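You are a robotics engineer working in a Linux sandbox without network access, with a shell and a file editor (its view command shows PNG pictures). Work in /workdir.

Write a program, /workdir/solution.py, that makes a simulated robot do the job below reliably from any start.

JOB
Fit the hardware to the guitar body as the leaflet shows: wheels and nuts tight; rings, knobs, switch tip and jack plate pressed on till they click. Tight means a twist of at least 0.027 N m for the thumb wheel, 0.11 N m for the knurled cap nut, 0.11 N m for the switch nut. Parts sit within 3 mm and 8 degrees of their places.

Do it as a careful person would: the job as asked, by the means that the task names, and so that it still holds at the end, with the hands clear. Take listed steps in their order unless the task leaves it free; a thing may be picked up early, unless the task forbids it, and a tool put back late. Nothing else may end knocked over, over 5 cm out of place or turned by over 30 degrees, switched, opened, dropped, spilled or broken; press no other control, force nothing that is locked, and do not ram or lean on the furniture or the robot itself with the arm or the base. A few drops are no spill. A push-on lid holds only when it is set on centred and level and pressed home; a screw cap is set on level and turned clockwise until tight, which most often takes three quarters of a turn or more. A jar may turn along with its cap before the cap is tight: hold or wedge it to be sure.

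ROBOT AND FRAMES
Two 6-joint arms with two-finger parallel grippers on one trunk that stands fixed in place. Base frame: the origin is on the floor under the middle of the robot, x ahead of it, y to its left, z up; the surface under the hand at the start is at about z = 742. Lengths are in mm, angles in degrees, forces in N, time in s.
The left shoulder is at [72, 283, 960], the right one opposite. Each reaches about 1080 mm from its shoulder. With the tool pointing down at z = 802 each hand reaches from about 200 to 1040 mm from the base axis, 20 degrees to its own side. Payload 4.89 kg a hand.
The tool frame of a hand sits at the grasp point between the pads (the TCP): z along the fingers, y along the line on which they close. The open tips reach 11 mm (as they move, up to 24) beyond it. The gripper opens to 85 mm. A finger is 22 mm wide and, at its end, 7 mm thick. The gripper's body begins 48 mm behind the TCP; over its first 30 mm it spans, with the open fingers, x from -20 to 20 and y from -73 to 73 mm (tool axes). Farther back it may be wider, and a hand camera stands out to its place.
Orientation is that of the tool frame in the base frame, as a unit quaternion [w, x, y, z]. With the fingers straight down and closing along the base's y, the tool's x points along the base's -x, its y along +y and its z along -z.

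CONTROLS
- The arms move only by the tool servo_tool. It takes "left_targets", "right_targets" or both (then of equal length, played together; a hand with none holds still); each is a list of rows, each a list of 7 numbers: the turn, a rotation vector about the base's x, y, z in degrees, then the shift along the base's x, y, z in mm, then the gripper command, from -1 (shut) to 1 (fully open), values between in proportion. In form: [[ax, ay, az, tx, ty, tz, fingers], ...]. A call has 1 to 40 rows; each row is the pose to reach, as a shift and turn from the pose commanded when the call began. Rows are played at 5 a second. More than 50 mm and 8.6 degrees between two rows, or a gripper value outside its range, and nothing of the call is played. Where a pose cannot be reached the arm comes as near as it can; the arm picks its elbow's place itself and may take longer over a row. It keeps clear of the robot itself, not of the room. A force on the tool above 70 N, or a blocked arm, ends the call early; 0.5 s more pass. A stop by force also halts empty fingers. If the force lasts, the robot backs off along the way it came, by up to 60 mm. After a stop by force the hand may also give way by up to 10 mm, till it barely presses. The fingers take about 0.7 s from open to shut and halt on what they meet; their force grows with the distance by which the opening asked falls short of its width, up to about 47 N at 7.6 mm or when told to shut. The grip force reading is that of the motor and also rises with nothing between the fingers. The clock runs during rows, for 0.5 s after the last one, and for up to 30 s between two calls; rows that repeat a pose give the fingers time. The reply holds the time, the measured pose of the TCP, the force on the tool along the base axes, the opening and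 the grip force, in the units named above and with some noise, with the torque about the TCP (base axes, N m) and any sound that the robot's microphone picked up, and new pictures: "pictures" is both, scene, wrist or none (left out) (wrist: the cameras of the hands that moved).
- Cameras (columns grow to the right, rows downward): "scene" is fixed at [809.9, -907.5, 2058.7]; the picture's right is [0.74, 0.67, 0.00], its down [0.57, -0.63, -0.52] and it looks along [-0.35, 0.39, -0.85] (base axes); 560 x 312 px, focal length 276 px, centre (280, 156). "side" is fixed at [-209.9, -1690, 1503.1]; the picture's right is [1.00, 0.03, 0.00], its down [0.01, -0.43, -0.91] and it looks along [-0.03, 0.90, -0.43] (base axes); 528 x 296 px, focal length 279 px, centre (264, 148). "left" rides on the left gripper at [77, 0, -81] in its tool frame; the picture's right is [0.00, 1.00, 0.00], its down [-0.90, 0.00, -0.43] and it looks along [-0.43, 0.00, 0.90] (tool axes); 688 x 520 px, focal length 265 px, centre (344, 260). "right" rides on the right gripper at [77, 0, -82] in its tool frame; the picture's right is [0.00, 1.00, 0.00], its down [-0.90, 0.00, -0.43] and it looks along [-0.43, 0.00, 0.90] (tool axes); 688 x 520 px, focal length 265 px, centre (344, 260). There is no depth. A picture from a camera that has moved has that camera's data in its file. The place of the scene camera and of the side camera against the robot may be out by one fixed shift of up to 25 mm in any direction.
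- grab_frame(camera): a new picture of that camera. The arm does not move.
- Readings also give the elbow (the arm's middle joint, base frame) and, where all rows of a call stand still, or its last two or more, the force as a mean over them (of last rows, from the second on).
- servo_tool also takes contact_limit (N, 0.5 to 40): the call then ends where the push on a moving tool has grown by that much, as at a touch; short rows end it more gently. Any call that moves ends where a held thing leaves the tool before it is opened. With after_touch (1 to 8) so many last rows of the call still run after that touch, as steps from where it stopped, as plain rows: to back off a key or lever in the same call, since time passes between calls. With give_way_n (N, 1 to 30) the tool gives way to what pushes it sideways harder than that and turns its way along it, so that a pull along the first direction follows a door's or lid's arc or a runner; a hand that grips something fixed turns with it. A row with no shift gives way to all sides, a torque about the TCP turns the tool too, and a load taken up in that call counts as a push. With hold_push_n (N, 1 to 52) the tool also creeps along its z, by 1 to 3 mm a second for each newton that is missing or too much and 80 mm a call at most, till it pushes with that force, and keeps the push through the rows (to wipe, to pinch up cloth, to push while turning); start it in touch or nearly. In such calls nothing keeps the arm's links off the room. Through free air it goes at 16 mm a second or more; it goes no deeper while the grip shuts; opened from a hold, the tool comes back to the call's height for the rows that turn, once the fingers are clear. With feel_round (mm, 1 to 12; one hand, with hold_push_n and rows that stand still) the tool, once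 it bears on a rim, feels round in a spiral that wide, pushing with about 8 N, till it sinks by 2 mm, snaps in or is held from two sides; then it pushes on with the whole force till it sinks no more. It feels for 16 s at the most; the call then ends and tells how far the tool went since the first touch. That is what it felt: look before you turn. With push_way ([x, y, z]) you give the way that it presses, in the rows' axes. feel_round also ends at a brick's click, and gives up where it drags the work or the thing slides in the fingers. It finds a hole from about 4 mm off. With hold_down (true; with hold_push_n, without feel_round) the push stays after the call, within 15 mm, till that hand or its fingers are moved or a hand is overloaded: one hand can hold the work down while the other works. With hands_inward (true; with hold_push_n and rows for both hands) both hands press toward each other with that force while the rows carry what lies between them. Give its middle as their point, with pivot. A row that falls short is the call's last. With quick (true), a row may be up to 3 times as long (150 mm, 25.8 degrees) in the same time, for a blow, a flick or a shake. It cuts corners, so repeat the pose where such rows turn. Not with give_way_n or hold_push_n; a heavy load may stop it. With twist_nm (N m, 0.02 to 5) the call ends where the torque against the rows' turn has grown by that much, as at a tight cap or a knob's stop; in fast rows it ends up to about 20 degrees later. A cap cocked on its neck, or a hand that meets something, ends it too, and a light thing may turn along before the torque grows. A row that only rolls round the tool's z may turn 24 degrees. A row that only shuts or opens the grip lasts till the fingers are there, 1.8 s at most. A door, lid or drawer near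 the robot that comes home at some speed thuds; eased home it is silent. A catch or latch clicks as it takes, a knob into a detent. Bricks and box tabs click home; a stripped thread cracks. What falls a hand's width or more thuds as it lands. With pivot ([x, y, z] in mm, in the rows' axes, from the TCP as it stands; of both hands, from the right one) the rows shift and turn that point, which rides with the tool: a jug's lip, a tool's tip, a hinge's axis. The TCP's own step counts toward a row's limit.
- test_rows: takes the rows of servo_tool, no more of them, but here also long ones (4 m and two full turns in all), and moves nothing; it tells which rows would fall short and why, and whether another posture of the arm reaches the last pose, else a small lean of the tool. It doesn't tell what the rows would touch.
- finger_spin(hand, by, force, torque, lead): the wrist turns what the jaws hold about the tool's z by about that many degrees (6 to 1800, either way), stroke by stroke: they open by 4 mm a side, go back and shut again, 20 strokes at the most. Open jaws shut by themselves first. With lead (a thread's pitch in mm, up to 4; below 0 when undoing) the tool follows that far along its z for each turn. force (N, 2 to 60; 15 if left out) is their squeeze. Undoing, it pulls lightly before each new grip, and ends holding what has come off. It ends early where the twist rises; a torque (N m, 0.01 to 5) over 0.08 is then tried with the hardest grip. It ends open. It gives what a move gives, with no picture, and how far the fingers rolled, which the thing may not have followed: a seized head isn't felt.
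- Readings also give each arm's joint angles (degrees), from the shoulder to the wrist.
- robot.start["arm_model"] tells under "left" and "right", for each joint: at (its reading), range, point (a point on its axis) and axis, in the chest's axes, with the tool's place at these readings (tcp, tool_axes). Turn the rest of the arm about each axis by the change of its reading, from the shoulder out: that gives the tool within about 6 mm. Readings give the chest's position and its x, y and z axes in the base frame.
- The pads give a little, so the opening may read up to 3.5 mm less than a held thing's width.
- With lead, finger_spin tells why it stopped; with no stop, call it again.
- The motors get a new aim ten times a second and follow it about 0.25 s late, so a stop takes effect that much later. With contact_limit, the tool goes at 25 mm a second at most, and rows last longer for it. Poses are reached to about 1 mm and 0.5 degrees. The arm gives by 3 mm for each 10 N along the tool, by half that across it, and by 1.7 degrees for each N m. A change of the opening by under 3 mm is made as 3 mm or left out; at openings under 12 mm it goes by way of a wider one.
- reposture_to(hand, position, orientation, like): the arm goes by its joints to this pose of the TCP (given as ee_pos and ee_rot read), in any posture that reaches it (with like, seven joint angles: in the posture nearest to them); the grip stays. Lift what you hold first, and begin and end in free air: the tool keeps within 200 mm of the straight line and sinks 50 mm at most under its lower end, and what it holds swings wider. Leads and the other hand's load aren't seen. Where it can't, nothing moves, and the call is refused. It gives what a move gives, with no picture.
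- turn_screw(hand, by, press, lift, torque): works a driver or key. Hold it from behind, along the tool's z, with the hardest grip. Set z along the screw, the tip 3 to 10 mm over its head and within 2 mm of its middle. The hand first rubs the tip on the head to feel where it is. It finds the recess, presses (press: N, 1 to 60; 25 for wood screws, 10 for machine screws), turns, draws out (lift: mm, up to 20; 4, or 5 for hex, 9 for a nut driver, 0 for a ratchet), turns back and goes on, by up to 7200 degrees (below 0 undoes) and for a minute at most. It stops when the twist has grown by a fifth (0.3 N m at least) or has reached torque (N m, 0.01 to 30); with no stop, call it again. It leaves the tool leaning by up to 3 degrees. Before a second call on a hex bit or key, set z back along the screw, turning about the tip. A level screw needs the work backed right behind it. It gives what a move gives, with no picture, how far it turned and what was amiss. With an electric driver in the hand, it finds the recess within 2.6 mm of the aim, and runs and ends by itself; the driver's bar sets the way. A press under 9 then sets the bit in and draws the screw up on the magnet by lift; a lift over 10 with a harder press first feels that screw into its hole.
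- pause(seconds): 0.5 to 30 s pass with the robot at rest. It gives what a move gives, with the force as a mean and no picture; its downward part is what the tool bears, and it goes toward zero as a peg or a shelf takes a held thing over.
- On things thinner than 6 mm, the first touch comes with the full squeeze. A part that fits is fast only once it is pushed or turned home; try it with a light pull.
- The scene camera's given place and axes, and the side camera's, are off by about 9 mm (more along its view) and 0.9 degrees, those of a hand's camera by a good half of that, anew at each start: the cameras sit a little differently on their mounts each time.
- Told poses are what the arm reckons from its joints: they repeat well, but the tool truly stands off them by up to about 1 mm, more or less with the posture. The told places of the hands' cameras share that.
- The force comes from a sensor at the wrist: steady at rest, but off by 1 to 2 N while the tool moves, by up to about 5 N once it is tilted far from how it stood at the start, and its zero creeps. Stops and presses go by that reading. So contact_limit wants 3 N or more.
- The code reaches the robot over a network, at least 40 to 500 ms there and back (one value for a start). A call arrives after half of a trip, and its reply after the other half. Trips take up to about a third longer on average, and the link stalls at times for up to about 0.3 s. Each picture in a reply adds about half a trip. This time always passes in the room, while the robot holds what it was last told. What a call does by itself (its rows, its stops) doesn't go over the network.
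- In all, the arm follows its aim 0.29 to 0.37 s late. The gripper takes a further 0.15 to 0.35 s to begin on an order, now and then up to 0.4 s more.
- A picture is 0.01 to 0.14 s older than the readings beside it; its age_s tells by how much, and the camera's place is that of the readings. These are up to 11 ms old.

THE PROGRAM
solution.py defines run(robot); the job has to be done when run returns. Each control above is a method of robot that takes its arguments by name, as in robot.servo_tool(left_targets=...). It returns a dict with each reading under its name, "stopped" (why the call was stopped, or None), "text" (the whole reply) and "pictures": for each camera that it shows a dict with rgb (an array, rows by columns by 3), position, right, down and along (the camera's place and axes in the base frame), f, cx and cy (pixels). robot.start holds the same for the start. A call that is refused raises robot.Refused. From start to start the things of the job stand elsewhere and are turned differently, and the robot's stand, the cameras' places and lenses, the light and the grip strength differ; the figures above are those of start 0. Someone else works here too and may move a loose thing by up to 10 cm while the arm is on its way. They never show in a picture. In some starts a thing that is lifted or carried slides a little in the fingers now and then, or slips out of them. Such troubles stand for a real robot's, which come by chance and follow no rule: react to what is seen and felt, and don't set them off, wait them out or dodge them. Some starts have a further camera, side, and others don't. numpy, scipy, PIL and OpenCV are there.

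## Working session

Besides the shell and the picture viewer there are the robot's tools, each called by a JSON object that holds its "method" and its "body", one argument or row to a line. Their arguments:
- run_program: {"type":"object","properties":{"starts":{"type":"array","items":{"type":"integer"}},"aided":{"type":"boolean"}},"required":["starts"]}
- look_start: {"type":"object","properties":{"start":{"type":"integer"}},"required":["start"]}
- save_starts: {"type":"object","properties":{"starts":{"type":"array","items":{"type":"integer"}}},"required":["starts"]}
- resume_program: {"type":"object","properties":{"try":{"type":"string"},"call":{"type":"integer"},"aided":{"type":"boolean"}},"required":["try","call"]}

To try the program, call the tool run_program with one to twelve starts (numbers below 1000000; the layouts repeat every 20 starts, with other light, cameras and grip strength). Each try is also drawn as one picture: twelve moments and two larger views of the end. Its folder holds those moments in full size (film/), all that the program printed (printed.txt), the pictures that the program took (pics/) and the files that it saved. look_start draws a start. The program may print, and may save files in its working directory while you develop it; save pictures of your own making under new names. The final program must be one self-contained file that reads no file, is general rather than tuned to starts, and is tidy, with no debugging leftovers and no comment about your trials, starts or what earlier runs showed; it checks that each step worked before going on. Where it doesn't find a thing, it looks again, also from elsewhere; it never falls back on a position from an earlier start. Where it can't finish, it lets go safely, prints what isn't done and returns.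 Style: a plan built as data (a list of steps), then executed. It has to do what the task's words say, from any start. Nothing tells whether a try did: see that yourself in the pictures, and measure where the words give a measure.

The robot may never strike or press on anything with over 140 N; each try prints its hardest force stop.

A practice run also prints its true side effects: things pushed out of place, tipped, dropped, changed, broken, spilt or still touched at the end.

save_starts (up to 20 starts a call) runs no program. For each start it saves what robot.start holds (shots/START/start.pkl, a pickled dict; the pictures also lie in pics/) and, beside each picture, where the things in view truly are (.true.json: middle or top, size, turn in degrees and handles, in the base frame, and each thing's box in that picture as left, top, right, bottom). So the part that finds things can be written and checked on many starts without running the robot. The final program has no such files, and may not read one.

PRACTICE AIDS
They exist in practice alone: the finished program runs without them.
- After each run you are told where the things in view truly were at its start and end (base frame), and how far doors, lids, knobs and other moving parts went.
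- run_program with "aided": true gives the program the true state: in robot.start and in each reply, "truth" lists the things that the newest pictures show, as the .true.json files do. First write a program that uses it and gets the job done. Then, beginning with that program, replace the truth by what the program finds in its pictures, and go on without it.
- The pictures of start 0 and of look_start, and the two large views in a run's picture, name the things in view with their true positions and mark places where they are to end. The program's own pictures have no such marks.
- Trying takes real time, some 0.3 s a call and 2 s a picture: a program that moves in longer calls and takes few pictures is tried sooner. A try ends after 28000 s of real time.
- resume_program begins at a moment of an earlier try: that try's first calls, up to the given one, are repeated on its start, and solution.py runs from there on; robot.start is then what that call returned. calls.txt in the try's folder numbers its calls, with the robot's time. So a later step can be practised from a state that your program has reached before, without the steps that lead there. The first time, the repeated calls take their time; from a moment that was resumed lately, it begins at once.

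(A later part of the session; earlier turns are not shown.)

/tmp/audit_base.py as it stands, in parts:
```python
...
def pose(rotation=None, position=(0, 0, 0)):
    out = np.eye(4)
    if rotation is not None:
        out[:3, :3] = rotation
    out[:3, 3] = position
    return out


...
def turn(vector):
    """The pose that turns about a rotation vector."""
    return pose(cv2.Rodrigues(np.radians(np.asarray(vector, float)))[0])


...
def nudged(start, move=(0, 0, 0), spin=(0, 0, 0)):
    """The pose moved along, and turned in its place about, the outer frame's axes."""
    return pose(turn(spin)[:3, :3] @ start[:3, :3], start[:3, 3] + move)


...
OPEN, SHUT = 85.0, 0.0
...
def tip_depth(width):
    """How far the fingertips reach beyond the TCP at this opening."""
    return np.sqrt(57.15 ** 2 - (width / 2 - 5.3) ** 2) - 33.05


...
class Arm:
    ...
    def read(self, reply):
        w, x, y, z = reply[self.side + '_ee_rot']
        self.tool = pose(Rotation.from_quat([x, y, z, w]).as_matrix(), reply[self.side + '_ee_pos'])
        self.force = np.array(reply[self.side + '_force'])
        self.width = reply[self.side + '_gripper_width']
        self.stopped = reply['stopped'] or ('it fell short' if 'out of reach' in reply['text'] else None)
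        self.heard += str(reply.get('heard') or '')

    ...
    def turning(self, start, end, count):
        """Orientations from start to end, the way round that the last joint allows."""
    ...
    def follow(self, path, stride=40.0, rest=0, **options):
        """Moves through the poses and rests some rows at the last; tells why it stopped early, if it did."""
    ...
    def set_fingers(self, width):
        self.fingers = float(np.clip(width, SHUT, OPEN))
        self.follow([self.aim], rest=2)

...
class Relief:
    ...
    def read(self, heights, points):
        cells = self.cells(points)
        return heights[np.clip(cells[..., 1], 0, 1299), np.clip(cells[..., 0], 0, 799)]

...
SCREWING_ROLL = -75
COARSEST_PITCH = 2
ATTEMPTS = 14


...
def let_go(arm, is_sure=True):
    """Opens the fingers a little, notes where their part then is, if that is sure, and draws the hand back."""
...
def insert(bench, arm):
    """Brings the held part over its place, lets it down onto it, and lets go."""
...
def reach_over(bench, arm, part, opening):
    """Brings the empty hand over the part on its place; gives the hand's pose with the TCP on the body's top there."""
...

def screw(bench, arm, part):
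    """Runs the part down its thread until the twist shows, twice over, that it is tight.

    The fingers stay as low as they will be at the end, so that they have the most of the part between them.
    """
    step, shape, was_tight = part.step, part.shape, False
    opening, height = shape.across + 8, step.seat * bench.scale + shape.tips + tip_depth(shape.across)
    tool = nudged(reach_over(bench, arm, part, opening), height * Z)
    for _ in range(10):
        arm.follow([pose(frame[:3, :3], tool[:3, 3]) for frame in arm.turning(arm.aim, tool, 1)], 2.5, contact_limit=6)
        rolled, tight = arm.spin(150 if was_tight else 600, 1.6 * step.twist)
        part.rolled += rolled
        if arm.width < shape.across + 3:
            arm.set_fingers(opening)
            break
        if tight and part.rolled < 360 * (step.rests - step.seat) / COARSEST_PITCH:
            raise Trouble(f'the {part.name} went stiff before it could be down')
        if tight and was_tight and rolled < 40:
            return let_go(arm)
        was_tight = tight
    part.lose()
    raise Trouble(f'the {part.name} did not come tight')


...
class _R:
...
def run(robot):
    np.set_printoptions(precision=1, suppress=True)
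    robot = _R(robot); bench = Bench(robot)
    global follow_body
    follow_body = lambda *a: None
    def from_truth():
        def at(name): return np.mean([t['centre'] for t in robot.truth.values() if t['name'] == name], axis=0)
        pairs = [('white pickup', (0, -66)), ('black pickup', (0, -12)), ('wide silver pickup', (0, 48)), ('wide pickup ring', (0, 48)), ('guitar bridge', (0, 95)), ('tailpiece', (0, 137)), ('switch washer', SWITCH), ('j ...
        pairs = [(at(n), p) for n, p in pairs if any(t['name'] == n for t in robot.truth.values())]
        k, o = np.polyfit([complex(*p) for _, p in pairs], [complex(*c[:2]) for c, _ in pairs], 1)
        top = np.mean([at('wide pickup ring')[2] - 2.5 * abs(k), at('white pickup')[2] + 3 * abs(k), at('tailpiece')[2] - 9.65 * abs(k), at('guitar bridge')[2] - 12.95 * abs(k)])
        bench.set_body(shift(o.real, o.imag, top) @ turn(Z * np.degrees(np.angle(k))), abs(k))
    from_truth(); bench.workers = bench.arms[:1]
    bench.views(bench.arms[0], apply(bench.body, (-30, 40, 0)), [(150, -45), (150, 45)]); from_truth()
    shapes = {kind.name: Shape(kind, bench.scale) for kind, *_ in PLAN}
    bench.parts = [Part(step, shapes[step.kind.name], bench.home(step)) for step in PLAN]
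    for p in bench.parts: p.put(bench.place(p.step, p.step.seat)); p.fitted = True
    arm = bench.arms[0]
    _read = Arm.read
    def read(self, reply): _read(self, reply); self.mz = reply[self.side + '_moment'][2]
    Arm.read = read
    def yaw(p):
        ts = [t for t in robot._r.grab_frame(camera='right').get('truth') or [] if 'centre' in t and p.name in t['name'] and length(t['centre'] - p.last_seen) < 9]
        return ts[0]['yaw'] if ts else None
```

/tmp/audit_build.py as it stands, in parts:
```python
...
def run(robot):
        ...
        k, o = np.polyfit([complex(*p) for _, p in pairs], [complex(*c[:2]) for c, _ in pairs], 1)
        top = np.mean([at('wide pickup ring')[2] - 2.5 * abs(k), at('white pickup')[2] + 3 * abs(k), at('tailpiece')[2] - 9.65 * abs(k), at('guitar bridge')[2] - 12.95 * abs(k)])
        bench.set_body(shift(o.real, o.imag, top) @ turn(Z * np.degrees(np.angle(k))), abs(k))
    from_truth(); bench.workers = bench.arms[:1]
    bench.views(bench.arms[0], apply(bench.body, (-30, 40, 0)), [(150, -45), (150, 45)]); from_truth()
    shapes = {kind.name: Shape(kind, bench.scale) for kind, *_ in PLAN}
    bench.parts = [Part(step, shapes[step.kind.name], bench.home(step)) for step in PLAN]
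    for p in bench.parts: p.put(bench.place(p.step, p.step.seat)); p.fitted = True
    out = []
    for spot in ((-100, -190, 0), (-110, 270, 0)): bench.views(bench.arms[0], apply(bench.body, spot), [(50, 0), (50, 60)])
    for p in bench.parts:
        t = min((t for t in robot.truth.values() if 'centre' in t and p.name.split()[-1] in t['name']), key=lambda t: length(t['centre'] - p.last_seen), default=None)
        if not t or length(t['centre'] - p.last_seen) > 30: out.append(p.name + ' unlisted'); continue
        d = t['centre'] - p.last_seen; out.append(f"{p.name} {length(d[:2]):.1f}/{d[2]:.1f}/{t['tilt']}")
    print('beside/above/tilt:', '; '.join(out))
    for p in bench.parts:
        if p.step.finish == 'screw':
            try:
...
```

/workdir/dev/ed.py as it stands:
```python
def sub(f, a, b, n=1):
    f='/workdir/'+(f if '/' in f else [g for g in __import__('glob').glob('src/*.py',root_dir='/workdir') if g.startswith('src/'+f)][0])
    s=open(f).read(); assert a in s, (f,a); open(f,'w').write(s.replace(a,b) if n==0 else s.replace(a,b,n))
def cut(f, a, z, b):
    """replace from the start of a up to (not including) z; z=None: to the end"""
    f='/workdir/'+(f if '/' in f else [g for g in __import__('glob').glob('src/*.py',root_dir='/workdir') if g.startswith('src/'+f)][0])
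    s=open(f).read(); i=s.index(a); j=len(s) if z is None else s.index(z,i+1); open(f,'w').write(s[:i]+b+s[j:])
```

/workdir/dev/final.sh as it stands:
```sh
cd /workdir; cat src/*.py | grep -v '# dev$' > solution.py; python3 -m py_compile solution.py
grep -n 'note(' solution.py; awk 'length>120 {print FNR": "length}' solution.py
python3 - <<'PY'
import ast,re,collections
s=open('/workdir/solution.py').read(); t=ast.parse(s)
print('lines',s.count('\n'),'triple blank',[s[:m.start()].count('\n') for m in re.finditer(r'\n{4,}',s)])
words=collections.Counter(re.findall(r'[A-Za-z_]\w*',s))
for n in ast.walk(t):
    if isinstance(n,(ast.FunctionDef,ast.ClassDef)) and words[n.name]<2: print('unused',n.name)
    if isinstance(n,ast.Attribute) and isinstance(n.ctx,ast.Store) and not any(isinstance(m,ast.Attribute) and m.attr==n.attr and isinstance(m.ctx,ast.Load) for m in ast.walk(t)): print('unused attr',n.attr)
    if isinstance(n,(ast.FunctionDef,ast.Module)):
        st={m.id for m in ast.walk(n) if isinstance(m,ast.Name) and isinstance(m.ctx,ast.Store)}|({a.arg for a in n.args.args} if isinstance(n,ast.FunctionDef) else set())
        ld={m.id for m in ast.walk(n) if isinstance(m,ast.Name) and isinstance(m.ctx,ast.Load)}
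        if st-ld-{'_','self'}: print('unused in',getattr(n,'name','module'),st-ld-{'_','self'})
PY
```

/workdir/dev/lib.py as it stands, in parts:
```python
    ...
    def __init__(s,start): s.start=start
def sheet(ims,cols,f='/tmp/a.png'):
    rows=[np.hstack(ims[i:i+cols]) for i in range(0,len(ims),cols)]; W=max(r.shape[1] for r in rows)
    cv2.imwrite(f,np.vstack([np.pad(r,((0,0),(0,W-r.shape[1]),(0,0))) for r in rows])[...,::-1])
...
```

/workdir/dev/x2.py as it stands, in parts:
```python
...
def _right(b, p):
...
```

```bash
cd /workdir
python3 - <<'E'
import sys; sys.path.insert(0,'dev')
from ed import sub
sub('80','''def screw(bench, arm, part):
''','''def snug(arm, part):
    """Turns till the pads slide round, since a new grip can back a tight part off; tells whether that worked."""
    opening = arm.fingers
    arm.set_fingers(SHUT if part.step.twist > LIGHT_TWIST else part.shape.across - 3)
    stopped = arm.follow([arm.aim @ turn(45 * Z)])
    arm.set_fingers(opening)
    return not stopped


def screw(bench, arm, part):
''')
sub('80','''    """
    step, shape, was_tight = part.step, part.shape, False
''','''    """
    def centre():
        arm.follow([pose(frame[:3, :3], tool[:3, 3]) for frame in arm.turning(arm.aim, tool, 1)], 2.5, contact_limit=6)

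    step, shape, was_tight = part.step, part.shape, False
''')
sub('80','''    for _ in range(10):
        arm.follow([pose(frame[:3, :3], tool[:3, 3]) for frame in arm.turning(arm.aim, tool, 1)], 2.5, contact_limit=6)
''','''    for _ in range(10):
        centre()
''')
sub('80','''        if tight and was_tight and rolled < 40:
            return let_go(arm)
''','''        if tight and was_tight and rolled < 40:
            centre()
            if snug(arm, part):
                return let_go(arm)
''')
sub('80','''COARSEST_PITCH = 2
''','''COARSEST_PITCH = 2
LIGHT_TWIST = 0.08
''')
E
sh dev/final.sh; cp solution.py dev/final_035.py; diff dev/final_026.py dev/final_035.py
python3 - <<'E'
old=open('/workdir/dev/final_026.py').read(); new=open('/workdir/dev/final_035.py').read()
s=open('/tmp/audit_base.py').read(); assert s.startswith(old)
s=new+s[len(old):]
s+='''    for p, repeats in ((bench.parts[14], 3), (bench.parts[5], 2), (bench.parts[4], 1), (bench.parts[1], 0), (bench.parts[2], 0)):
        shape = p.shape; opening = shape.across + 8; p.rolled = 5000; out = [p.name]
        for k in range(max(repeats, 1)):
            tool = nudged(reach_over(bench, arm, p, opening), (p.step.seat * bench.scale + shape.tips + tip_depth(shape.across)) * Z, (0 if repeats else 22) * Z)
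            arm.follow([tool], 2.5, rest=3, contact_limit=6)
            if repeats:
                arm.set_fingers(SHUT); arm.follow([nudged(arm.aim, spin=(40 + 9 * k) * Z)]); arm.set_fingers(opening); out += [yaw(p), '->']; let_go(arm)
                screw(bench, arm, p)
            else:
                out += [yaw(p), '->', snug(arm, p)]; let_go(arm)
            out += [yaw(p), arm.heard, ';']
        print(*out)
'''
open('/workdir/solution.py','w').write(s)
E
python3 -m py_compile solution.py && echo ok
```

```text
lines 1868 triple blank []
unused in module {'WRIST_JOINTS'}
unused in lay {'arm', 'part', 'bench'}
1507a1508
> LIGHT_TWIST = 0.08
1689a1691,1699
> def snug(arm, part):
>     """Turns till the pads slide round, since a new grip can back a tight part off; tells whether that worked."""
>     opening = arm.fingers
>     arm.set_fingers(SHUT if part.step.twist > LIGHT_TWIST else part.shape.across - 3)
>     stopped = arm.follow([arm.aim @ turn(45 * Z)])
>     arm.set_fingers(opening)
>     return not stopped
> 
> 
1694a1705,1707
>     def centre():
>         arm.follow([pose(frame[:3, :3], tool[:3, 3]) for frame in arm.turning(arm.aim, tool, 1)], 2.5, contact_limit=6)
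> 
1699c1712
<         arm.follow([pose(frame[:3, :3], tool[:3, 3]) for frame in arm.turning(arm.aim, tool, 1)], 2.5, contact_limit=6)
---
>         centre()
1708c1721,1723
<             return let_go(arm)
---
>             centre()
>             if snug(arm, part):
>                 return let_go(arm)
ok
```

{"method": "resume_program", "body": {
  "try": "026_start1107",
  "call": 626,
  "aided": true
}}

```text
start 1107: the program ran to its end; ended at 2555 s after 159 calls; force stops 0; side effects: none; picture: runs/035_start1107/film.png
truly, at the start (base frame, mm): white pickup middle [856.0, -361.0, 766.0], turned -158.0 degrees; black pickup middle [674.0, -55.0, 771.0], turned 39.0 degrees; wide silver pickup middle [773.0, -300.0, 771.0], turned -46.0 degrees; guitar bridge middle [691.0, -166.0, 770.0], turned -39.0 degrees; tailpiece middle [650.0, -134.0, 771.0], turned -39.0 degrees; switch washer middle [218.0, -665.0, 765.0], turned -129.0 degrees; narrow pickup ring middle [886.0, -241.0, 767.0], turned -39.0 degrees; narrow pickup ring middle [839.0, -204.0, 767.0], turned -39.0 degrees; wide pickup ring middle [785.0, -161.0, 767.0], turned -39.0 degrees; thumb wheel middle [299.0, -564.0, 767.0], turned -129.0 degrees; knurled cap nut middle [349.0, -605.0, 772.0], turned -129.0 degrees; thumb wheel middle [258.0, -615.0, 767.0], turned -129.0 degrees; knurled cap nut middle [309.0, -655.0, 772.0], turned -129.0 degrees; black knob middle [400.0, -645.0, 772.0], turned -129.0 degrees; black knob middle [359.0, -695.0, 772.0], turned -129.0 degrees; cream knob middle [410.0, -735.0, 772.0], turned -129.0 degrees
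truly, at the end (base frame, mm): white pickup middle [503.0, -500.0, 797.0], turned -128.0 degrees; black pickup middle [536.0, -458.0, 797.0], turned 52.0 degrees; wide silver pickup middle [573.0, -411.0, 797.0], turned -128.0 degrees; guitar bridge middle [601.0, -375.0, 813.0], turned -128.0 degrees; tailpiece middle [627.0, -342.0, 809.0], turned -129.0 degrees; switch washer middle [434.0, -462.0, 800.0], turned -91.0 degrees; narrow pickup ring middle [503.0, -500.0, 802.0], turned -128.0 degrees; narrow pickup ring middle [536.0, -458.0, 802.0], turned -128.0 degrees; wide pickup ring middle [573.0, -412.0, 802.0], turned -128.0 degrees; thumb wheel middle [631.0, -398.0, 804.0], turned -128.0 degrees; knurled cap nut middle [660.0, -368.0, 817.0], turned -82.0 degrees; thumb wheel middle [573.0, -352.0, 804.0], turned -98.0 degrees; knurled cap nut middle [596.0, -317.0, 817.0], turned -50.0 degrees; black knob middle [535.0, -318.0, 811.0], turned -98.0 degrees; black knob middle [506.0, -356.0, 811.0], turned -99.0 degrees; cream knob middle [523.0, -279.0, 811.0], turned -98.0 degrees
switch nut 6.0 -> -50.0  ; -10.0 -> -50.0  ; -2.0 -> -50.0  ;
cap nut -21.0 -> -50.0  ; -16.0 -> -50.0  ;
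cap nut -35.0 -> -82.0  ;
thumb wheel -124.0 -> True -128.0  ;
thumb wheel -91.0 -> True -98.0  ;
```

```bash
cd /workdir; cp dev/final_035.py solution.py
```

```text
(no output)
```

{"method": "run_program", "body": {
  "starts": [1105,1112,1113,1114,1115,1116,1117,1118,1119,1120,1123,1127]
}}

```text
start 1105: the program ran to its end; ended at 2142 s after 593 calls; force stops 0; side effects: none; picture: runs/036_start1105/film.png
truly, at the start (base frame, mm): white pickup middle [771.0, -426.0, 762.0], turned -156.0 degrees; black pickup middle [654.0, -345.0, 767.0], turned 102.0 degrees; wide silver pickup middle [543.0, -138.0, 760.0], turned -30.0 degrees; guitar bridge middle [608.0, -246.0, 766.0], turned -38.0 degrees; tailpiece middle [570.0, -216.0, 767.0], turned -38.0 degrees; switch washer middle [167.0, -720.0, 762.0], turned -128.0 degrees; narrow pickup ring middle [793.0, -315.0, 763.0], turned -38.0 degrees; narrow pickup ring middle [748.0, -281.0, 763.0], turned -38.0 degrees; wide pickup ring middle [698.0, -241.0, 763.0], turned -38.0 degrees; thumb wheel middle [242.0, -624.0, 763.0], turned -128.0 degrees; knurled cap nut middle [290.0, -662.0, 768.0], turned -128.0 degrees; thumb wheel middle [204.0, -672.0, 763.0], turned -128.0 degrees; knurled cap nut middle [252.0, -709.0, 768.0], turned -128.0 degrees; black knob middle [338.0, -699.0, 768.0], turned -128.0 degrees; black knob middle [300.0, -747.0, 768.0], turned -128.0 degrees; cream knob middle [385.0, -736.0, 768.0], turned -128.0 degrees
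truly, at the end (base frame, mm): white pickup middle [436.0, -562.0, 791.0], turned -128.0 degrees; black pickup middle [467.0, -522.0, 791.0], turned 53.0 degrees; wide silver pickup middle [501.0, -477.0, 791.0], turned -128.0 degrees; guitar bridge middle [528.0, -442.0, 806.0], turned -127.0 degrees; tailpiece middle [552.0, -410.0, 803.0], turned -127.0 degrees; switch washer middle [371.0, -525.0, 794.0], turned -78.0 degrees; narrow pickup ring middle [436.0, -562.0, 796.0], turned -127.0 degrees; narrow pickup ring middle [467.0, -522.0, 796.0], turned -127.0 degrees; wide pickup ring middle [501.0, -477.0, 796.0], turned -127.0 degrees; thumb wheel middle [555.0, -463.0, 799.0], turned -54.0 degrees; knurled cap nut middle [582.0, -434.0, 811.0], turned 140.0 degrees; thumb wheel middle [500.0, -421.0, 799.0], turned -54.0 degrees; knurled cap nut middle [521.0, -388.0, 811.0], turned 179.0 degrees; black knob middle [464.0, -390.0, 805.0], turned -98.0 degrees; black knob middle [437.0, -425.0, 805.0], turned -128.0 degrees; cream knob middle [453.0, -353.0, 805.0], turned -97.0 degrees
All parts are fitted.

start 1112: the program ran to its end; ended at 2327 s after 624 calls; force stops 0; side effects: none; picture: runs/036_start1112/film.png
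truly, at the start (base frame, mm): white pickup middle [860.0, 318.0, 745.0], turned 113.0 degrees; black pickup middle [874.0, 221.0, 745.0], turned 92.0 degrees; wide silver pickup middle [801.0, 397.0, 745.0], turned 101.0 degrees; guitar bridge middle [599.0, 249.0, 757.0], turned 2.0 degrees; tailpiece middle [548.0, 248.0, 758.0], turned 2.0 degrees; switch washer middle [565.0, -425.0, 752.0], turned -88.0 degrees; narrow pickup ring middle [793.0, 318.0, 754.0], turned 2.0 degrees; narrow pickup ring middle [734.0, 316.0, 754.0], turned 2.0 degrees; wide pickup ring middle [667.0, 313.0, 754.0], turned 2.0 degrees; thumb wheel middle [561.0, -298.0, 754.0], turned -88.0 degrees; knurled cap nut middle [624.0, -296.0, 759.0], turned -88.0 degrees; thumb wheel middle [563.0, -362.0, 754.0], turned -88.0 degrees; knurled cap nut middle [626.0, -359.0, 759.0], turned -88.0 degrees; black knob middle [687.0, -294.0, 759.0], turned -88.0 degrees; black knob middle [690.0, -357.0, 759.0], turned -88.0 degrees; cream knob middle [751.0, -292.0, 759.0], turned -88.0 degrees
truly, at the end (base frame, mm): white pickup middle [676.0, -118.0, 784.0], turned 92.0 degrees; black pickup middle [674.0, -65.0, 784.0], turned -88.0 degrees; wide silver pickup middle [672.0, -7.0, 784.0], turned 92.0 degrees; guitar bridge middle [671.0, 39.0, 799.0], turned 92.0 degrees; tailpiece middle [670.0, 80.0, 796.0], turned 92.0 degrees; switch washer middle [600.0, -132.0, 787.0], turned -60.0 degrees; narrow pickup ring middle [676.0, -118.0, 788.0], turned -88.0 degrees; narrow pickup ring middle [674.0, -65.0, 788.0], turned -88.0 degrees; wide pickup ring middle [672.0, -7.0, 788.0], turned -89.0 degrees; thumb wheel middle [707.0, 40.0, 791.0], turned -133.0 degrees; knurled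 cap nut middle [710.0, 81.0, 804.0], turned 155.0 degrees; thumb wheel middle [635.0, 38.0, 791.0], turned -142.0 degrees; black knob middle [585.0, 39.0, 798.0], turned -88.0 degrees; black knob middle [587.0, -8.0, 798.0], turned -54.0 degrees; cream knob middle [551.0, 61.0, 798.0], turned -58.0 degrees; cream knob middle [551.0, 15.0, 798.0], turned -57.0 degrees
All parts are fitted.

start 1113: the program ran to its end; ended at 2328 s after 763 calls; force stops 0; side effects: none; picture: runs/036_start1113/film.png
truly, at the start (base frame, mm): white pickup middle [878.0, 385.0, 752.0], turned -97.0 degrees; black pickup middle [909.0, 380.0, 756.0], turned -5.0 degrees; wide silver pickup middle [690.0, 362.0, 770.0], turned 2.0 degrees; guitar bridge middle [616.0, 408.0, 769.0], turned 2.0 degrees; tailpiece middle [565.0, 406.0, 770.0], turned 2.0 degrees; switch washer middle [582.0, -281.0, 765.0], turned -88.0 degrees; narrow pickup ring middle [814.0, 477.0, 766.0], turned 2.0 degrees; narrow pickup ring middle [754.0, 475.0, 766.0], turned 2.0 degrees; wide pickup ring middle [686.0, 473.0, 766.0], turned 2.0 degrees; thumb wheel middle [577.0, -152.0, 766.0], turned -88.0 degrees; knurled cap nut middle [642.0, -149.0, 771.0], turned -88.0 degrees; thumb wheel middle [579.0, -216.0, 766.0], turned -88.0 degrees; knurled cap nut middle [644.0, -214.0, 771.0], turned -88.0 degrees; black knob middle [706.0, -147.0, 772.0], turned -88.0 degrees; black knob middle [709.0, -212.0, 772.0], turned -88.0 degrees; cream knob middle [771.0, -145.0, 772.0], turned -88.0 degrees
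truly, at the end (base frame, mm): white pickup middle [694.0, 32.0, 796.0], turned 93.0 degrees; black pickup middle [692.0, 85.0, 796.0], turned 92.0 degrees; wide silver pickup middle [690.0, 145.0, 796.0], turned -88.0 degrees; guitar bridge middle [688.0, 192.0, 812.0], turned -87.0 degrees; tailpiece middle [686.0, 233.0, 809.0], turned -88.0 degrees; narrow pickup ring middle [694.0, 32.0, 801.0], turned -87.0 degrees; narrow pickup ring middle [692.0, 85.0, 801.0], turned -87.0 degrees; wide pickup ring middle [690.0, 145.0, 801.0], turned -88.0 degrees; thumb wheel middle [724.0, 193.0, 804.0], turned 74.0 degrees; knurled cap nut middle [727.0, 235.0, 817.0], turned 168.0 degrees; thumb wheel middle [651.0, 190.0, 804.0], turned 74.0 degrees; black knob middle [600.0, 191.0, 811.0], turned -88.0 degrees; black knob middle [602.0, 143.0, 811.0], turned -58.0 degrees; cream knob middle [565.0, 214.0, 811.0], turned -58.0 degrees; cream knob middle [565.0, 166.0, 811.0], turned -58.0 degrees; folded red t-shirt middle [439.0, 724.0, 772.0], turned -87.0 degrees
Trying again: the wide ring slipped out of the hand.
Trying again: the narrow ring slipped out of the hand.
All parts are fitted.

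start 1114: the program ran to its end; ended at 2263 s after 701 calls; force stops 0; side effects: none; picture: runs/036_start1114/film.png
truly, at the start (base frame, mm): white pickup middle [603.0, 268.0, 767.0], turned 23.0 degrees; black pickup middle [970.0, 213.0, 749.0], turned -55.0 degrees; wide silver pickup middle [757.0, 198.0, 767.0], turned -87.0 degrees; guitar bridge middle [699.0, 279.0, 766.0], turned -4.0 degrees; tailpiece middle [647.0, 282.0, 767.0], turned -4.0 degrees; switch washer middle [590.0, -399.0, 761.0], turned -94.0 degrees; narrow pickup ring middle [902.0, 326.0, 763.0], turned -4.0 degrees; narrow pickup ring middle [843.0, 331.0, 763.0], turned -4.0 degrees; wide pickup ring middle [775.0, 336.0, 763.0], turned -4.0 degrees; thumb wheel middle [600.0, -271.0, 763.0], turned -94.0 degrees; knurled cap nut middle [664.0, -275.0, 768.0], turned -94.0 degrees; thumb wheel middle [595.0, -335.0, 763.0], turned -94.0 degrees; knurled cap nut middle [659.0, -340.0, 768.0], turned -94.0 degrees; black knob middle [728.0, -280.0, 768.0], turned -94.0 degrees; black knob middle [723.0, -344.0, 768.0], turned -94.0 degrees; cream knob middle [792.0, -285.0, 768.0], turned -94.0 degrees
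truly, at the end (base frame, mm): white pickup middle [735.0, -100.0, 793.0], turned 86.0 degrees; black pickup middle [739.0, -48.0, 793.0], turned 86.0 degrees; wide silver pickup middle [743.0, 12.0, 793.0], turned -94.0 degrees; guitar bridge middle [747.0, 59.0, 809.0], turned -94.0 degrees; tailpiece middle [750.0, 100.0, 805.0], turned -94.0 degrees; switch washer middle [656.0, -107.0, 796.0], turned -76.0 degrees; narrow pickup ring middle [735.0, -101.0, 798.0], turned -94.0 degrees; narrow pickup ring middle [739.0, -47.0, 798.0], turned -94.0 degrees; wide pickup ring middle [743.0, 12.0, 798.0], turned -94.0 degrees; thumb wheel middle [783.0, 56.0, 801.0], turned 30.0 degrees; knurled cap nut middle [791.0, 97.0, 813.0], turned -156.0 degrees; thumb wheel middle [710.0, 61.0, 801.0], turned 60.0 degrees; black knob middle [660.0, 68.0, 807.0], turned -94.0 degrees; black knob middle [657.0, 20.0, 807.0], turned -65.0 degrees; cream knob middle [628.0, 94.0, 807.0], turned -64.0 degrees; cream knob middle [623.0, 47.0, 807.0], turned -64.0 degrees
All parts are fitted.

start 1115: the program ran to its end; ended at 2024 s after 619 calls; force stops 0; side effects: none; picture: runs/036_start1115/film.png
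truly, at the start (base frame, mm): white pickup middle [734.0, 328.0, 756.0], turned -107.0 degrees; black pickup middle [555.0, 196.0, 770.0], turned -163.0 degrees; wide silver pickup middle [892.0, 157.0, 765.0], turned -47.0 degrees; guitar bridge middle [640.0, 182.0, 769.0], turned 5.0 degrees; tailpiece middle [589.0, 177.0, 770.0], turned 5.0 degrees; switch washer middle [644.0, -493.0, 764.0], turned -85.0 degrees; narrow pickup ring middle [829.0, 261.0, 766.0], turned 5.0 degrees; narrow pickup ring middle [771.0, 256.0, 766.0], turned 5.0 degrees; wide pickup ring middle [704.0, 250.0, 766.0], turned 5.0 degrees; thumb wheel middle [632.0, -367.0, 766.0], turned -85.0 degrees; knurled cap nut middle [695.0, -361.0, 771.0], turned -85.0 degrees; thumb wheel middle [638.0, -430.0, 766.0], turned -85.0 degrees; knurled cap nut middle [701.0, -424.0, 771.0], turned -85.0 degrees; black knob middle [758.0, -355.0, 771.0], turned -85.0 degrees; black knob middle [764.0, -418.0, 771.0], turned -85.0 degrees; cream knob middle [821.0, -350.0, 771.0], turned -85.0 degrees
truly, at the end (base frame, mm): white pickup middle [737.0, -181.0, 795.0], turned -84.0 degrees; black pickup middle [731.0, -129.0, 795.0], turned -84.0 degrees; wide silver pickup middle [726.0, -70.0, 795.0], turned 96.0 degrees; guitar bridge middle [721.0, -24.0, 811.0], turned 96.0 degrees; tailpiece middle [717.0, 16.0, 808.0], turned 96.0 degrees; switch washer middle [662.0, -200.0, 798.0], turned -55.0 degrees; narrow pickup ring middle [737.0, -181.0, 800.0], turned 96.0 degrees; narrow pickup ring middle [732.0, -128.0, 800.0], turned 96.0 degrees; wide pickup ring middle [726.0, -70.0, 800.0], turned 95.0 degrees; thumb wheel middle [757.0, -21.0, 803.0], turned 101.0 degrees; knurled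 cap nut middle [757.0, 20.0, 815.0], turned -48.0 degrees; thumb wheel middle [685.0, -28.0, 803.0], turned 100.0 degrees; knurled cap nut middle [677.0, 12.0, 815.0], turned -16.0 degrees; black knob middle [635.0, -30.0, 809.0], turned -52.0 degrees; black knob middle [640.0, -77.0, 809.0], turned -54.0 degrees; cream knob middle [600.0, -10.0, 809.0], turned -54.0 degrees
All parts are fitted.

start 1116: the program ran to its end; ended at 1941 s after 650 calls; force stops 0; side effects: none; picture: runs/036_start1116/film.png
truly, at the start (base frame, mm): white pickup middle [926.0, 251.0, 754.0], turned -165.0 degrees; black pickup middle [822.0, 250.0, 768.0], turned -89.0 degrees; wide silver pickup middle [720.0, 229.0, 768.0], turned 6.0 degrees; guitar bridge middle [645.0, 268.0, 767.0], turned 6.0 degrees; tailpiece middle [595.0, 262.0, 768.0], turned 6.0 degrees; switch washer middle [660.0, -405.0, 762.0], turned -84.0 degrees; narrow pickup ring middle [833.0, 349.0, 764.0], turned 6.0 degrees; narrow pickup ring middle [775.0, 343.0, 764.0], turned 6.0 degrees; wide pickup ring middle [708.0, 336.0, 764.0], turned 6.0 degrees; thumb wheel middle [646.0, -279.0, 764.0], turned -84.0 degrees; knurled cap nut middle [709.0, -272.0, 769.0], turned -84.0 degrees; thumb wheel middle [653.0, -342.0, 764.0], turned -84.0 degrees; knurled cap nut middle [716.0, -335.0, 769.0], turned -84.0 degrees; black knob middle [772.0, -266.0, 769.0], turned -84.0 degrees; black knob middle [779.0, -328.0, 769.0], turned -84.0 degrees; cream knob middle [835.0, -259.0, 769.0], turned -84.0 degrees
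truly, at the end (base frame, mm): white pickup middle [748.0, -93.0, 793.0], turned -84.0 degrees; black pickup middle [742.0, -41.0, 793.0], turned -84.0 degrees; wide silver pickup middle [735.0, 17.0, 793.0], turned 97.0 degrees; guitar bridge middle [730.0, 63.0, 809.0], turned 96.0 degrees; tailpiece middle [726.0, 104.0, 806.0], turned 96.0 degrees; switch washer middle [672.0, -112.0, 796.0], turned -55.0 degrees; narrow pickup ring middle [747.0, -93.0, 798.0], turned 97.0 degrees; narrow pickup ring middle [742.0, -40.0, 798.0], turned 97.0 degrees; wide pickup ring middle [735.0, 17.0, 798.0], turned 97.0 degrees; thumb wheel middle [766.0, 67.0, 801.0], turned 168.0 degrees; knurled cap nut middle [766.0, 108.0, 813.0], turned -115.0 degrees; thumb wheel middle [695.0, 59.0, 801.0], turned -131.0 degrees; knurled cap nut middle [686.0, 99.0, 813.0], turned -87.0 degrees; black knob middle [645.0, 56.0, 807.0], turned -84.0 degrees; black knob middle [650.0, 10.0, 807.0], turned -53.0 degrees; cream knob middle [610.0, 76.0, 807.0], turned -54.0 degrees
Trying again: the narrow ring slipped out of the hand.
Trying again: the switch nut slipped out of the hand.
All parts are fitted.

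start 1117: the program ran to its end; ended at 2187 s after 654 calls; force stops 0; side effects: none; picture: runs/036_start1117/film.png
truly, at the start (base frame, mm): white pickup middle [732.0, 234.0, 768.0], turned -116.0 degrees; black pickup middle [947.0, 266.0, 755.0], turned -116.0 degrees; wide silver pickup middle [808.0, 412.0, 755.0], turned 108.0 degrees; guitar bridge middle [675.0, 279.0, 767.0], turned -6.0 degrees; tailpiece middle [626.0, 284.0, 768.0], turned -6.0 degrees; switch washer middle [555.0, -372.0, 763.0], turned -96.0 degrees; narrow pickup ring middle [872.0, 320.0, 764.0], turned -6.0 degrees; narrow pickup ring middle [815.0, 325.0, 764.0], turned -6.0 degrees; wide pickup ring middle [750.0, 332.0, 764.0], turned -6.0 degrees; thumb wheel middle [567.0, -248.0, 764.0], turned -96.0 degrees; knurled cap nut middle [629.0, -254.0, 769.0], turned -96.0 degrees; thumb wheel middle [561.0, -310.0, 764.0], turned -96.0 degrees; knurled cap nut middle [622.0, -316.0, 769.0], turned -96.0 degrees; black knob middle [690.0, -260.0, 769.0], turned -96.0 degrees; black knob middle [684.0, -322.0, 769.0], turned -96.0 degrees; cream knob middle [752.0, -266.0, 769.0], turned -96.0 degrees
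truly, at the end (base frame, mm): white pickup middle [701.0, -90.0, 793.0], turned -95.0 degrees; black pickup middle [706.0, -38.0, 793.0], turned -95.0 degrees; wide silver pickup middle [711.0, 19.0, 793.0], turned 85.0 degrees; guitar bridge middle [716.0, 65.0, 808.0], turned -95.0 degrees; tailpiece middle [719.0, 104.0, 805.0], turned -95.0 degrees; switch washer middle [626.0, -94.0, 796.0], turned -81.0 degrees; narrow pickup ring middle [702.0, -89.0, 798.0], turned -95.0 degrees; narrow pickup ring middle [706.0, -38.0, 798.0], turned -95.0 degrees; wide pickup ring middle [711.0, 19.0, 798.0], turned -95.0 degrees; thumb wheel middle [751.0, 61.0, 800.0], turned 174.0 degrees; knurled cap nut middle [758.0, 100.0, 813.0], turned 94.0 degrees; thumb wheel middle [680.0, 67.0, 800.0], turned 145.0 degrees; black knob middle [632.0, 74.0, 807.0], turned -95.0 degrees; black knob middle [628.0, 29.0, 807.0], turned -97.0 degrees; cream knob middle [602.0, 100.0, 807.0], turned -66.0 degrees; cream knob middle [596.0, 55.0, 807.0], turned -66.0 degrees
All parts are fitted.

start 1118: the program ran to its end; ended at 2250 s after 731 calls; force stops 1, the hardest at 70 N; side effects: none; picture: runs/036_start1118/film.png
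truly, at the start (base frame, mm): white pickup middle [764.0, 268.0, 760.0], turned 0.0 degrees; black pickup middle [708.0, 268.0, 760.0], turned 0.0 degrees; wide silver pickup middle [838.0, 323.0, 747.0], turned -90.0 degrees; guitar bridge middle [577.0, 314.0, 759.0], turned 0.0 degrees; tailpiece middle [528.0, 314.0, 759.0], turned 0.0 degrees; switch washer middle [519.0, -329.0, 754.0], turned -90.0 degrees; narrow pickup ring middle [764.0, 372.0, 756.0], turned 0.0 degrees; narrow pickup ring middle [708.0, 372.0, 756.0], turned 0.0 degrees; wide pickup ring middle [644.0, 372.0, 756.0], turned 0.0 degrees; thumb wheel middle [519.0, -208.0, 756.0], turned -90.0 degrees; knurled cap nut middle [580.0, -208.0, 760.0], turned -90.0 degrees; thumb wheel middle [519.0, -269.0, 756.0], turned -90.0 degrees; knurled cap nut middle [580.0, -269.0, 760.0], turned -90.0 degrees; black knob middle [641.0, -209.0, 761.0], turned -90.0 degrees; black knob middle [640.0, -269.0, 761.0], turned -90.0 degrees; cream knob middle [701.0, -209.0, 761.0], turned -90.0 degrees
truly, at the end (base frame, mm): white pickup middle [637.0, -41.0, 784.0], turned -90.0 degrees; black pickup middle [637.0, 8.0, 784.0], turned 90.0 degrees; wide silver pickup middle [638.0, 64.0, 784.0], turned -90.0 degrees; guitar bridge middle [638.0, 109.0, 799.0], turned -90.0 degrees; tailpiece middle [637.0, 148.0, 796.0], turned -90.0 degrees; switch washer middle [563.0, -53.0, 787.0], turned -61.0 degrees; narrow pickup ring middle [637.0, -42.0, 788.0], turned -90.0 degrees; narrow pickup ring middle [637.0, 8.0, 788.0], turned -90.0 degrees; wide pickup ring middle [637.0, 64.0, 788.0], turned -90.0 degrees; thumb wheel middle [672.0, 108.0, 791.0], turned 51.0 degrees; knurled cap nut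 middle [676.0, 147.0, 803.0], turned -103.0 degrees; thumb wheel middle [603.0, 108.0, 791.0], turned 52.0 degrees; knurled cap nut middle [599.0, 148.0, 803.0], turned -60.0 degrees; black knob middle [555.0, 111.0, 797.0], turned -92.0 degrees; black knob middle [555.0, 67.0, 797.0], turned -90.0 degrees; cream knob middle [524.0, 134.0, 797.0], turned -60.0 degrees
Trying again: the tailpiece slipped out of the hand.
Trying again: the white pickup slipped out of the hand.
Trying again: the white pickup slipped out of the hand.
All parts are fitted.

start 1119: the program ran to its end; ended at 2201 s after 652 calls; force stops 0; side effects: none; picture: runs/036_start1119/film.png
truly, at the start (base frame, mm): white pickup middle [749.0, 272.0, 758.0], turned -135.0 degrees; black pickup middle [869.0, 347.0, 744.0], turned 156.0 degrees; wide silver pickup middle [486.0, 81.0, 744.0], turned -176.0 degrees; guitar bridge middle [611.0, 333.0, 757.0], turned 0.0 degrees; tailpiece middle [560.0, 333.0, 758.0], turned 0.0 degrees; switch washer middle [554.0, -342.0, 752.0], turned -90.0 degrees; narrow pickup ring middle [807.0, 395.0, 754.0], turned 0.0 degrees; narrow pickup ring middle [749.0, 395.0, 754.0], turned 0.0 degrees; wide pickup ring middle [681.0, 395.0, 754.0], turned 0.0 degrees; thumb wheel middle [554.0, -215.0, 754.0], turned -90.0 degrees; knurled cap nut middle [617.0, -215.0, 759.0], turned -90.0 degrees; thumb wheel middle [554.0, -279.0, 754.0], turned -90.0 degrees; knurled cap nut middle [617.0, -279.0, 759.0], turned -90.0 degrees; black knob middle [681.0, -215.0, 759.0], turned -90.0 degrees; black knob middle [681.0, -279.0, 759.0], turned -90.0 degrees; cream knob middle [745.0, -215.0, 759.0], turned -90.0 degrees
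truly, at the end (base frame, mm): white pickup middle [675.0, -39.0, 783.0], turned -90.0 degrees; black pickup middle [675.0, 14.0, 783.0], turned -90.0 degrees; wide silver pickup middle [674.0, 72.0, 783.0], turned -89.0 degrees; guitar bridge middle [674.0, 119.0, 799.0], turned -90.0 degrees; tailpiece middle [674.0, 160.0, 796.0], turned -90.0 degrees; switch washer middle [598.0, -51.0, 786.0], turned -66.0 degrees; narrow pickup ring middle [675.0, -39.0, 788.0], turned -89.0 degrees; narrow pickup ring middle [675.0, 14.0, 788.0], turned -90.0 degrees; wide pickup ring middle [674.0, 72.0, 788.0], turned -89.0 degrees; thumb wheel middle [710.0, 119.0, 791.0], turned -7.0 degrees; knurled cap nut middle [714.0, 160.0, 804.0], turned 146.0 degrees; thumb wheel middle [638.0, 118.0, 791.0], turned 56.0 degrees; black knob middle [588.0, 121.0, 797.0], turned -91.0 degrees; black knob middle [588.0, 74.0, 797.0], turned -58.0 degrees; cream knob middle [555.0, 144.0, 797.0], turned -31.0 degrees; cream knob middle [553.0, 97.0, 797.0], turned -59.0 degrees
All parts are fitted.

start 1120: the program ran to its end; ended at 1956 s after 592 calls; force stops 0; side effects: none; picture: runs/036_start1120/film.png
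truly, at the start (base frame, mm): white pickup middle [871.0, 343.0, 755.0], turned 14.0 degrees; black pickup middle [569.0, 362.0, 769.0], turned -46.0 degrees; wide silver pickup middle [482.0, 201.0, 762.0], turned -6.0 degrees; guitar bridge middle [602.0, 256.0, 768.0], turned 4.0 degrees; tailpiece middle [552.0, 253.0, 769.0], turned 4.0 degrees; switch washer middle [587.0, -412.0, 763.0], turned -86.0 degrees; narrow pickup ring middle [792.0, 328.0, 765.0], turned 4.0 degrees; narrow pickup ring middle [734.0, 325.0, 765.0], turned 4.0 degrees; wide pickup ring middle [668.0, 321.0, 765.0], turned 4.0 degrees; thumb wheel middle [579.0, -287.0, 765.0], turned -86.0 degrees; knurled cap nut middle [641.0, -283.0, 770.0], turned -86.0 degrees; thumb wheel middle [583.0, -350.0, 765.0], turned -86.0 degrees; knurled cap nut middle [645.0, -346.0, 770.0], turned -86.0 degrees; black knob middle [704.0, -279.0, 770.0], turned -86.0 degrees; black knob middle [708.0, -342.0, 770.0], turned -86.0 degrees; cream knob middle [767.0, -275.0, 770.0], turned -86.0 degrees
truly, at the end (base frame, mm): white pickup middle [687.0, -106.0, 794.0], turned 94.0 degrees; black pickup middle [684.0, -54.0, 794.0], turned -86.0 degrees; wide silver pickup middle [680.0, 4.0, 794.0], turned 94.0 degrees; guitar bridge middle [677.0, 49.0, 809.0], turned 94.0 degrees; tailpiece middle [674.0, 89.0, 806.0], turned 94.0 degrees; switch washer middle [612.0, -123.0, 797.0], turned -64.0 degrees; narrow pickup ring middle [687.0, -106.0, 799.0], turned 94.0 degrees; narrow pickup ring middle [684.0, -54.0, 799.0], turned 94.0 degrees; wide pickup ring middle [680.0, 3.0, 799.0], turned 93.0 degrees; thumb wheel middle [713.0, 51.0, 801.0], turned 118.0 degrees; knurled cap nut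 middle [714.0, 92.0, 814.0], turned 19.0 degrees; thumb wheel middle [641.0, 46.0, 801.0], turned 179.0 degrees; black knob middle [592.0, 46.0, 808.0], turned -86.0 degrees; black knob middle [595.0, 0.0, 808.0], turned -54.0 degrees; cream knob middle [558.0, 67.0, 808.0], turned -56.0 degrees; cream knob middle [559.0, 20.0, 808.0], turned -54.0 degrees
All parts are fitted.

start 1123: the program ran to its end; ended at 2456 s after 693 calls; force stops 0; side effects: none; picture: runs/036_start1123/film.png
truly, at the start (base frame, mm): white pickup middle [992.0, 244.0, 748.0], turned -90.0 degrees; black pickup middle [583.0, 227.0, 744.0], turned -134.0 degrees; wide silver pickup middle [824.0, 217.0, 761.0], turned -151.0 degrees; guitar bridge middle [712.0, 266.0, 760.0], turned 4.0 degrees; tailpiece middle [664.0, 263.0, 761.0], turned 4.0 degrees; switch washer middle [700.0, -375.0, 756.0], turned -86.0 degrees; narrow pickup ring middle [894.0, 337.0, 757.0], turned 4.0 degrees; narrow pickup ring middle [838.0, 333.0, 757.0], turned 4.0 degrees; wide pickup ring middle [775.0, 329.0, 757.0], turned 4.0 degrees; thumb wheel middle [692.0, -255.0, 757.0], turned -86.0 degrees; knurled cap nut middle [752.0, -251.0, 762.0], turned -86.0 degrees; thumb wheel middle [696.0, -315.0, 757.0], turned -86.0 degrees; knurled cap nut middle [756.0, -311.0, 762.0], turned -86.0 degrees; black knob middle [812.0, -247.0, 762.0], turned -86.0 degrees; black knob middle [816.0, -307.0, 762.0], turned -86.0 degrees; cream knob middle [872.0, -243.0, 762.0], turned -86.0 degrees
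truly, at the end (base frame, mm): white pickup middle [796.0, -83.0, 785.0], turned 95.0 degrees; black pickup middle [792.0, -33.0, 785.0], turned -85.0 degrees; wide silver pickup middle [787.0, 23.0, 785.0], turned -85.0 degrees; guitar bridge middle [784.0, 67.0, 800.0], turned 94.0 degrees; tailpiece middle [781.0, 106.0, 797.0], turned 94.0 degrees; switch washer middle [723.0, -99.0, 788.0], turned -57.0 degrees; narrow pickup ring middle [795.0, -82.0, 790.0], turned 94.0 degrees; narrow pickup ring middle [791.0, -33.0, 790.0], turned 94.0 degrees; wide pickup ring middle [787.0, 23.0, 790.0], turned 95.0 degrees; thumb wheel middle [818.0, 69.0, 792.0], turned 123.0 degrees; knurled cap nut middle [819.0, 108.0, 804.0], turned 145.0 degrees; thumb wheel middle [749.0, 64.0, 792.0], turned 154.0 degrees; black knob middle [702.0, 63.0, 798.0], turned -86.0 degrees; black knob middle [706.0, 18.0, 798.0], turned -52.0 degrees; cream knob middle [669.0, 83.0, 798.0], turned -55.0 degrees; cream knob middle [671.0, 38.0, 798.0], turned -25.0 degrees
All parts are fitted.

start 1127: the program ran to its end; ended at 2347 s after 722 calls; force stops 0; side effects: none; picture: runs/036_start1127/film.png
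truly, at the start (base frame, mm): white pickup middle [856.0, -361.0, 766.0], turned -158.0 degrees; black pickup middle [674.0, -55.0, 771.0], turned 39.0 degrees; wide silver pickup middle [773.0, -300.0, 771.0], turned -46.0 degrees; guitar bridge middle [691.0, -166.0, 770.0], turned -39.0 degrees; tailpiece middle [650.0, -134.0, 771.0], turned -39.0 degrees; switch washer middle [218.0, -665.0, 765.0], turned -129.0 degrees; narrow pickup ring middle [886.0, -241.0, 767.0], turned -39.0 degrees; narrow pickup ring middle [839.0, -204.0, 767.0], turned -39.0 degrees; wide pickup ring middle [785.0, -161.0, 767.0], turned -39.0 degrees; thumb wheel middle [299.0, -564.0, 767.0], turned -129.0 degrees; knurled cap nut middle [349.0, -605.0, 772.0], turned -129.0 degrees; thumb wheel middle [258.0, -615.0, 767.0], turned -129.0 degrees; knurled cap nut middle [309.0, -655.0, 772.0], turned -129.0 degrees; black knob middle [400.0, -645.0, 772.0], turned -129.0 degrees; black knob middle [359.0, -695.0, 772.0], turned -129.0 degrees; cream knob middle [450.0, -685.0, 772.0], turned -129.0 degrees
truly, at the end (base frame, mm): white pickup middle [507.0, -502.0, 797.0], turned -128.0 degrees; black pickup middle [540.0, -460.0, 797.0], turned -128.0 degrees; wide silver pickup middle [578.0, -413.0, 797.0], turned -128.0 degrees; guitar bridge middle [606.0, -376.0, 813.0], turned -129.0 degrees; tailpiece middle [632.0, -343.0, 809.0], turned -129.0 degrees; switch washer middle [438.0, -461.0, 800.0], turned -68.0 degrees; narrow pickup ring middle [507.0, -501.0, 802.0], turned -128.0 degrees; narrow pickup ring middle [540.0, -459.0, 802.0], turned -128.0 degrees; wide pickup ring middle [577.0, -413.0, 802.0], turned -128.0 degrees; thumb wheel middle [578.0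, -353.0, 804.0], turned -97.0 degrees; knurled cap nut middle [600.0, -318.0, 817.0], turned -82.0 degrees; black knob middle [540.0, -319.0, 811.0], turned -97.0 degrees; black knob middle [510.0, -357.0, 811.0], turned -98.0 degrees; cream knob middle [528.0, -280.0, 811.0], turned -60.0 degrees; cream knob middle [497.0, -316.0, 811.0], turned -99.0 degrees; switch nut middle [438.0, -462.0, 803.0], turned 129.0 degrees
Trying again: the black pickup slipped out of the hand.
Trying again: the switch nut slipped out of the hand.
All parts are fitted.
```

```bash
cd /workdir
python3 - <<'E'
import glob,cv2,numpy as np
tiles=[]
for s in [1105,1112,1113,1114,1115,1116,1117,1118,1119,1120,1123,1127]:
    fs=sorted(glob.glob(f'runs/036_start{s}/pics/*_right.png')+glob.glob(f'runs/036_start{s}/pics/*_left.png'))
    im=cv2.resize(cv2.imread(fs[-1])[20:500,40:640],(500,400),interpolation=cv2.INTER_AREA)
    cv2.putText(im,str(s),(5,20),0,0.7,(0,255,255),2); tiles.append(im)
cv2.imwrite('/tmp/a.png',np.vstack([np.hstack(tiles[i:i+4]) for i in (0,4,8)]))

old=open('dev/final_026.py').read(); new=open('dev/final_035.py').read()
s=new+open('/tmp/audit_base.py').read()[len(old):]
a=open('/tmp/audit_build.py').read()
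s+=a[a.index("    out = []\n    for spot in"):a.index("    for p in bench.parts:\n        if p.step.finish == 'screw':\n            try:")]
s+='''    for p in (bench.parts[5], bench.parts[4], bench.parts[14], bench.parts[1], bench.parts[2]):
        shape = p.shape
        tool = nudged(reach_over(bench, arm, p, shape.across + 8), (p.step.seat * bench.scale + shape.tips + tip_depth(shape.across)) * Z, 22 * Z)
        out = [p.name, 'yaw', yaw(p)]
        arm.follow([tool], 2.5, rest=3, contact_limit=6); out += [yaw(p), 'pull', snug(arm, p), '->', yaw(p)]
        print(*out, arm.heard); let_go(arm)
'''
open('/tmp/audit5.py','w').write(s)
E
python3 -m py_compile /tmp/audit5.py && echo ok
```

```text
ok
```

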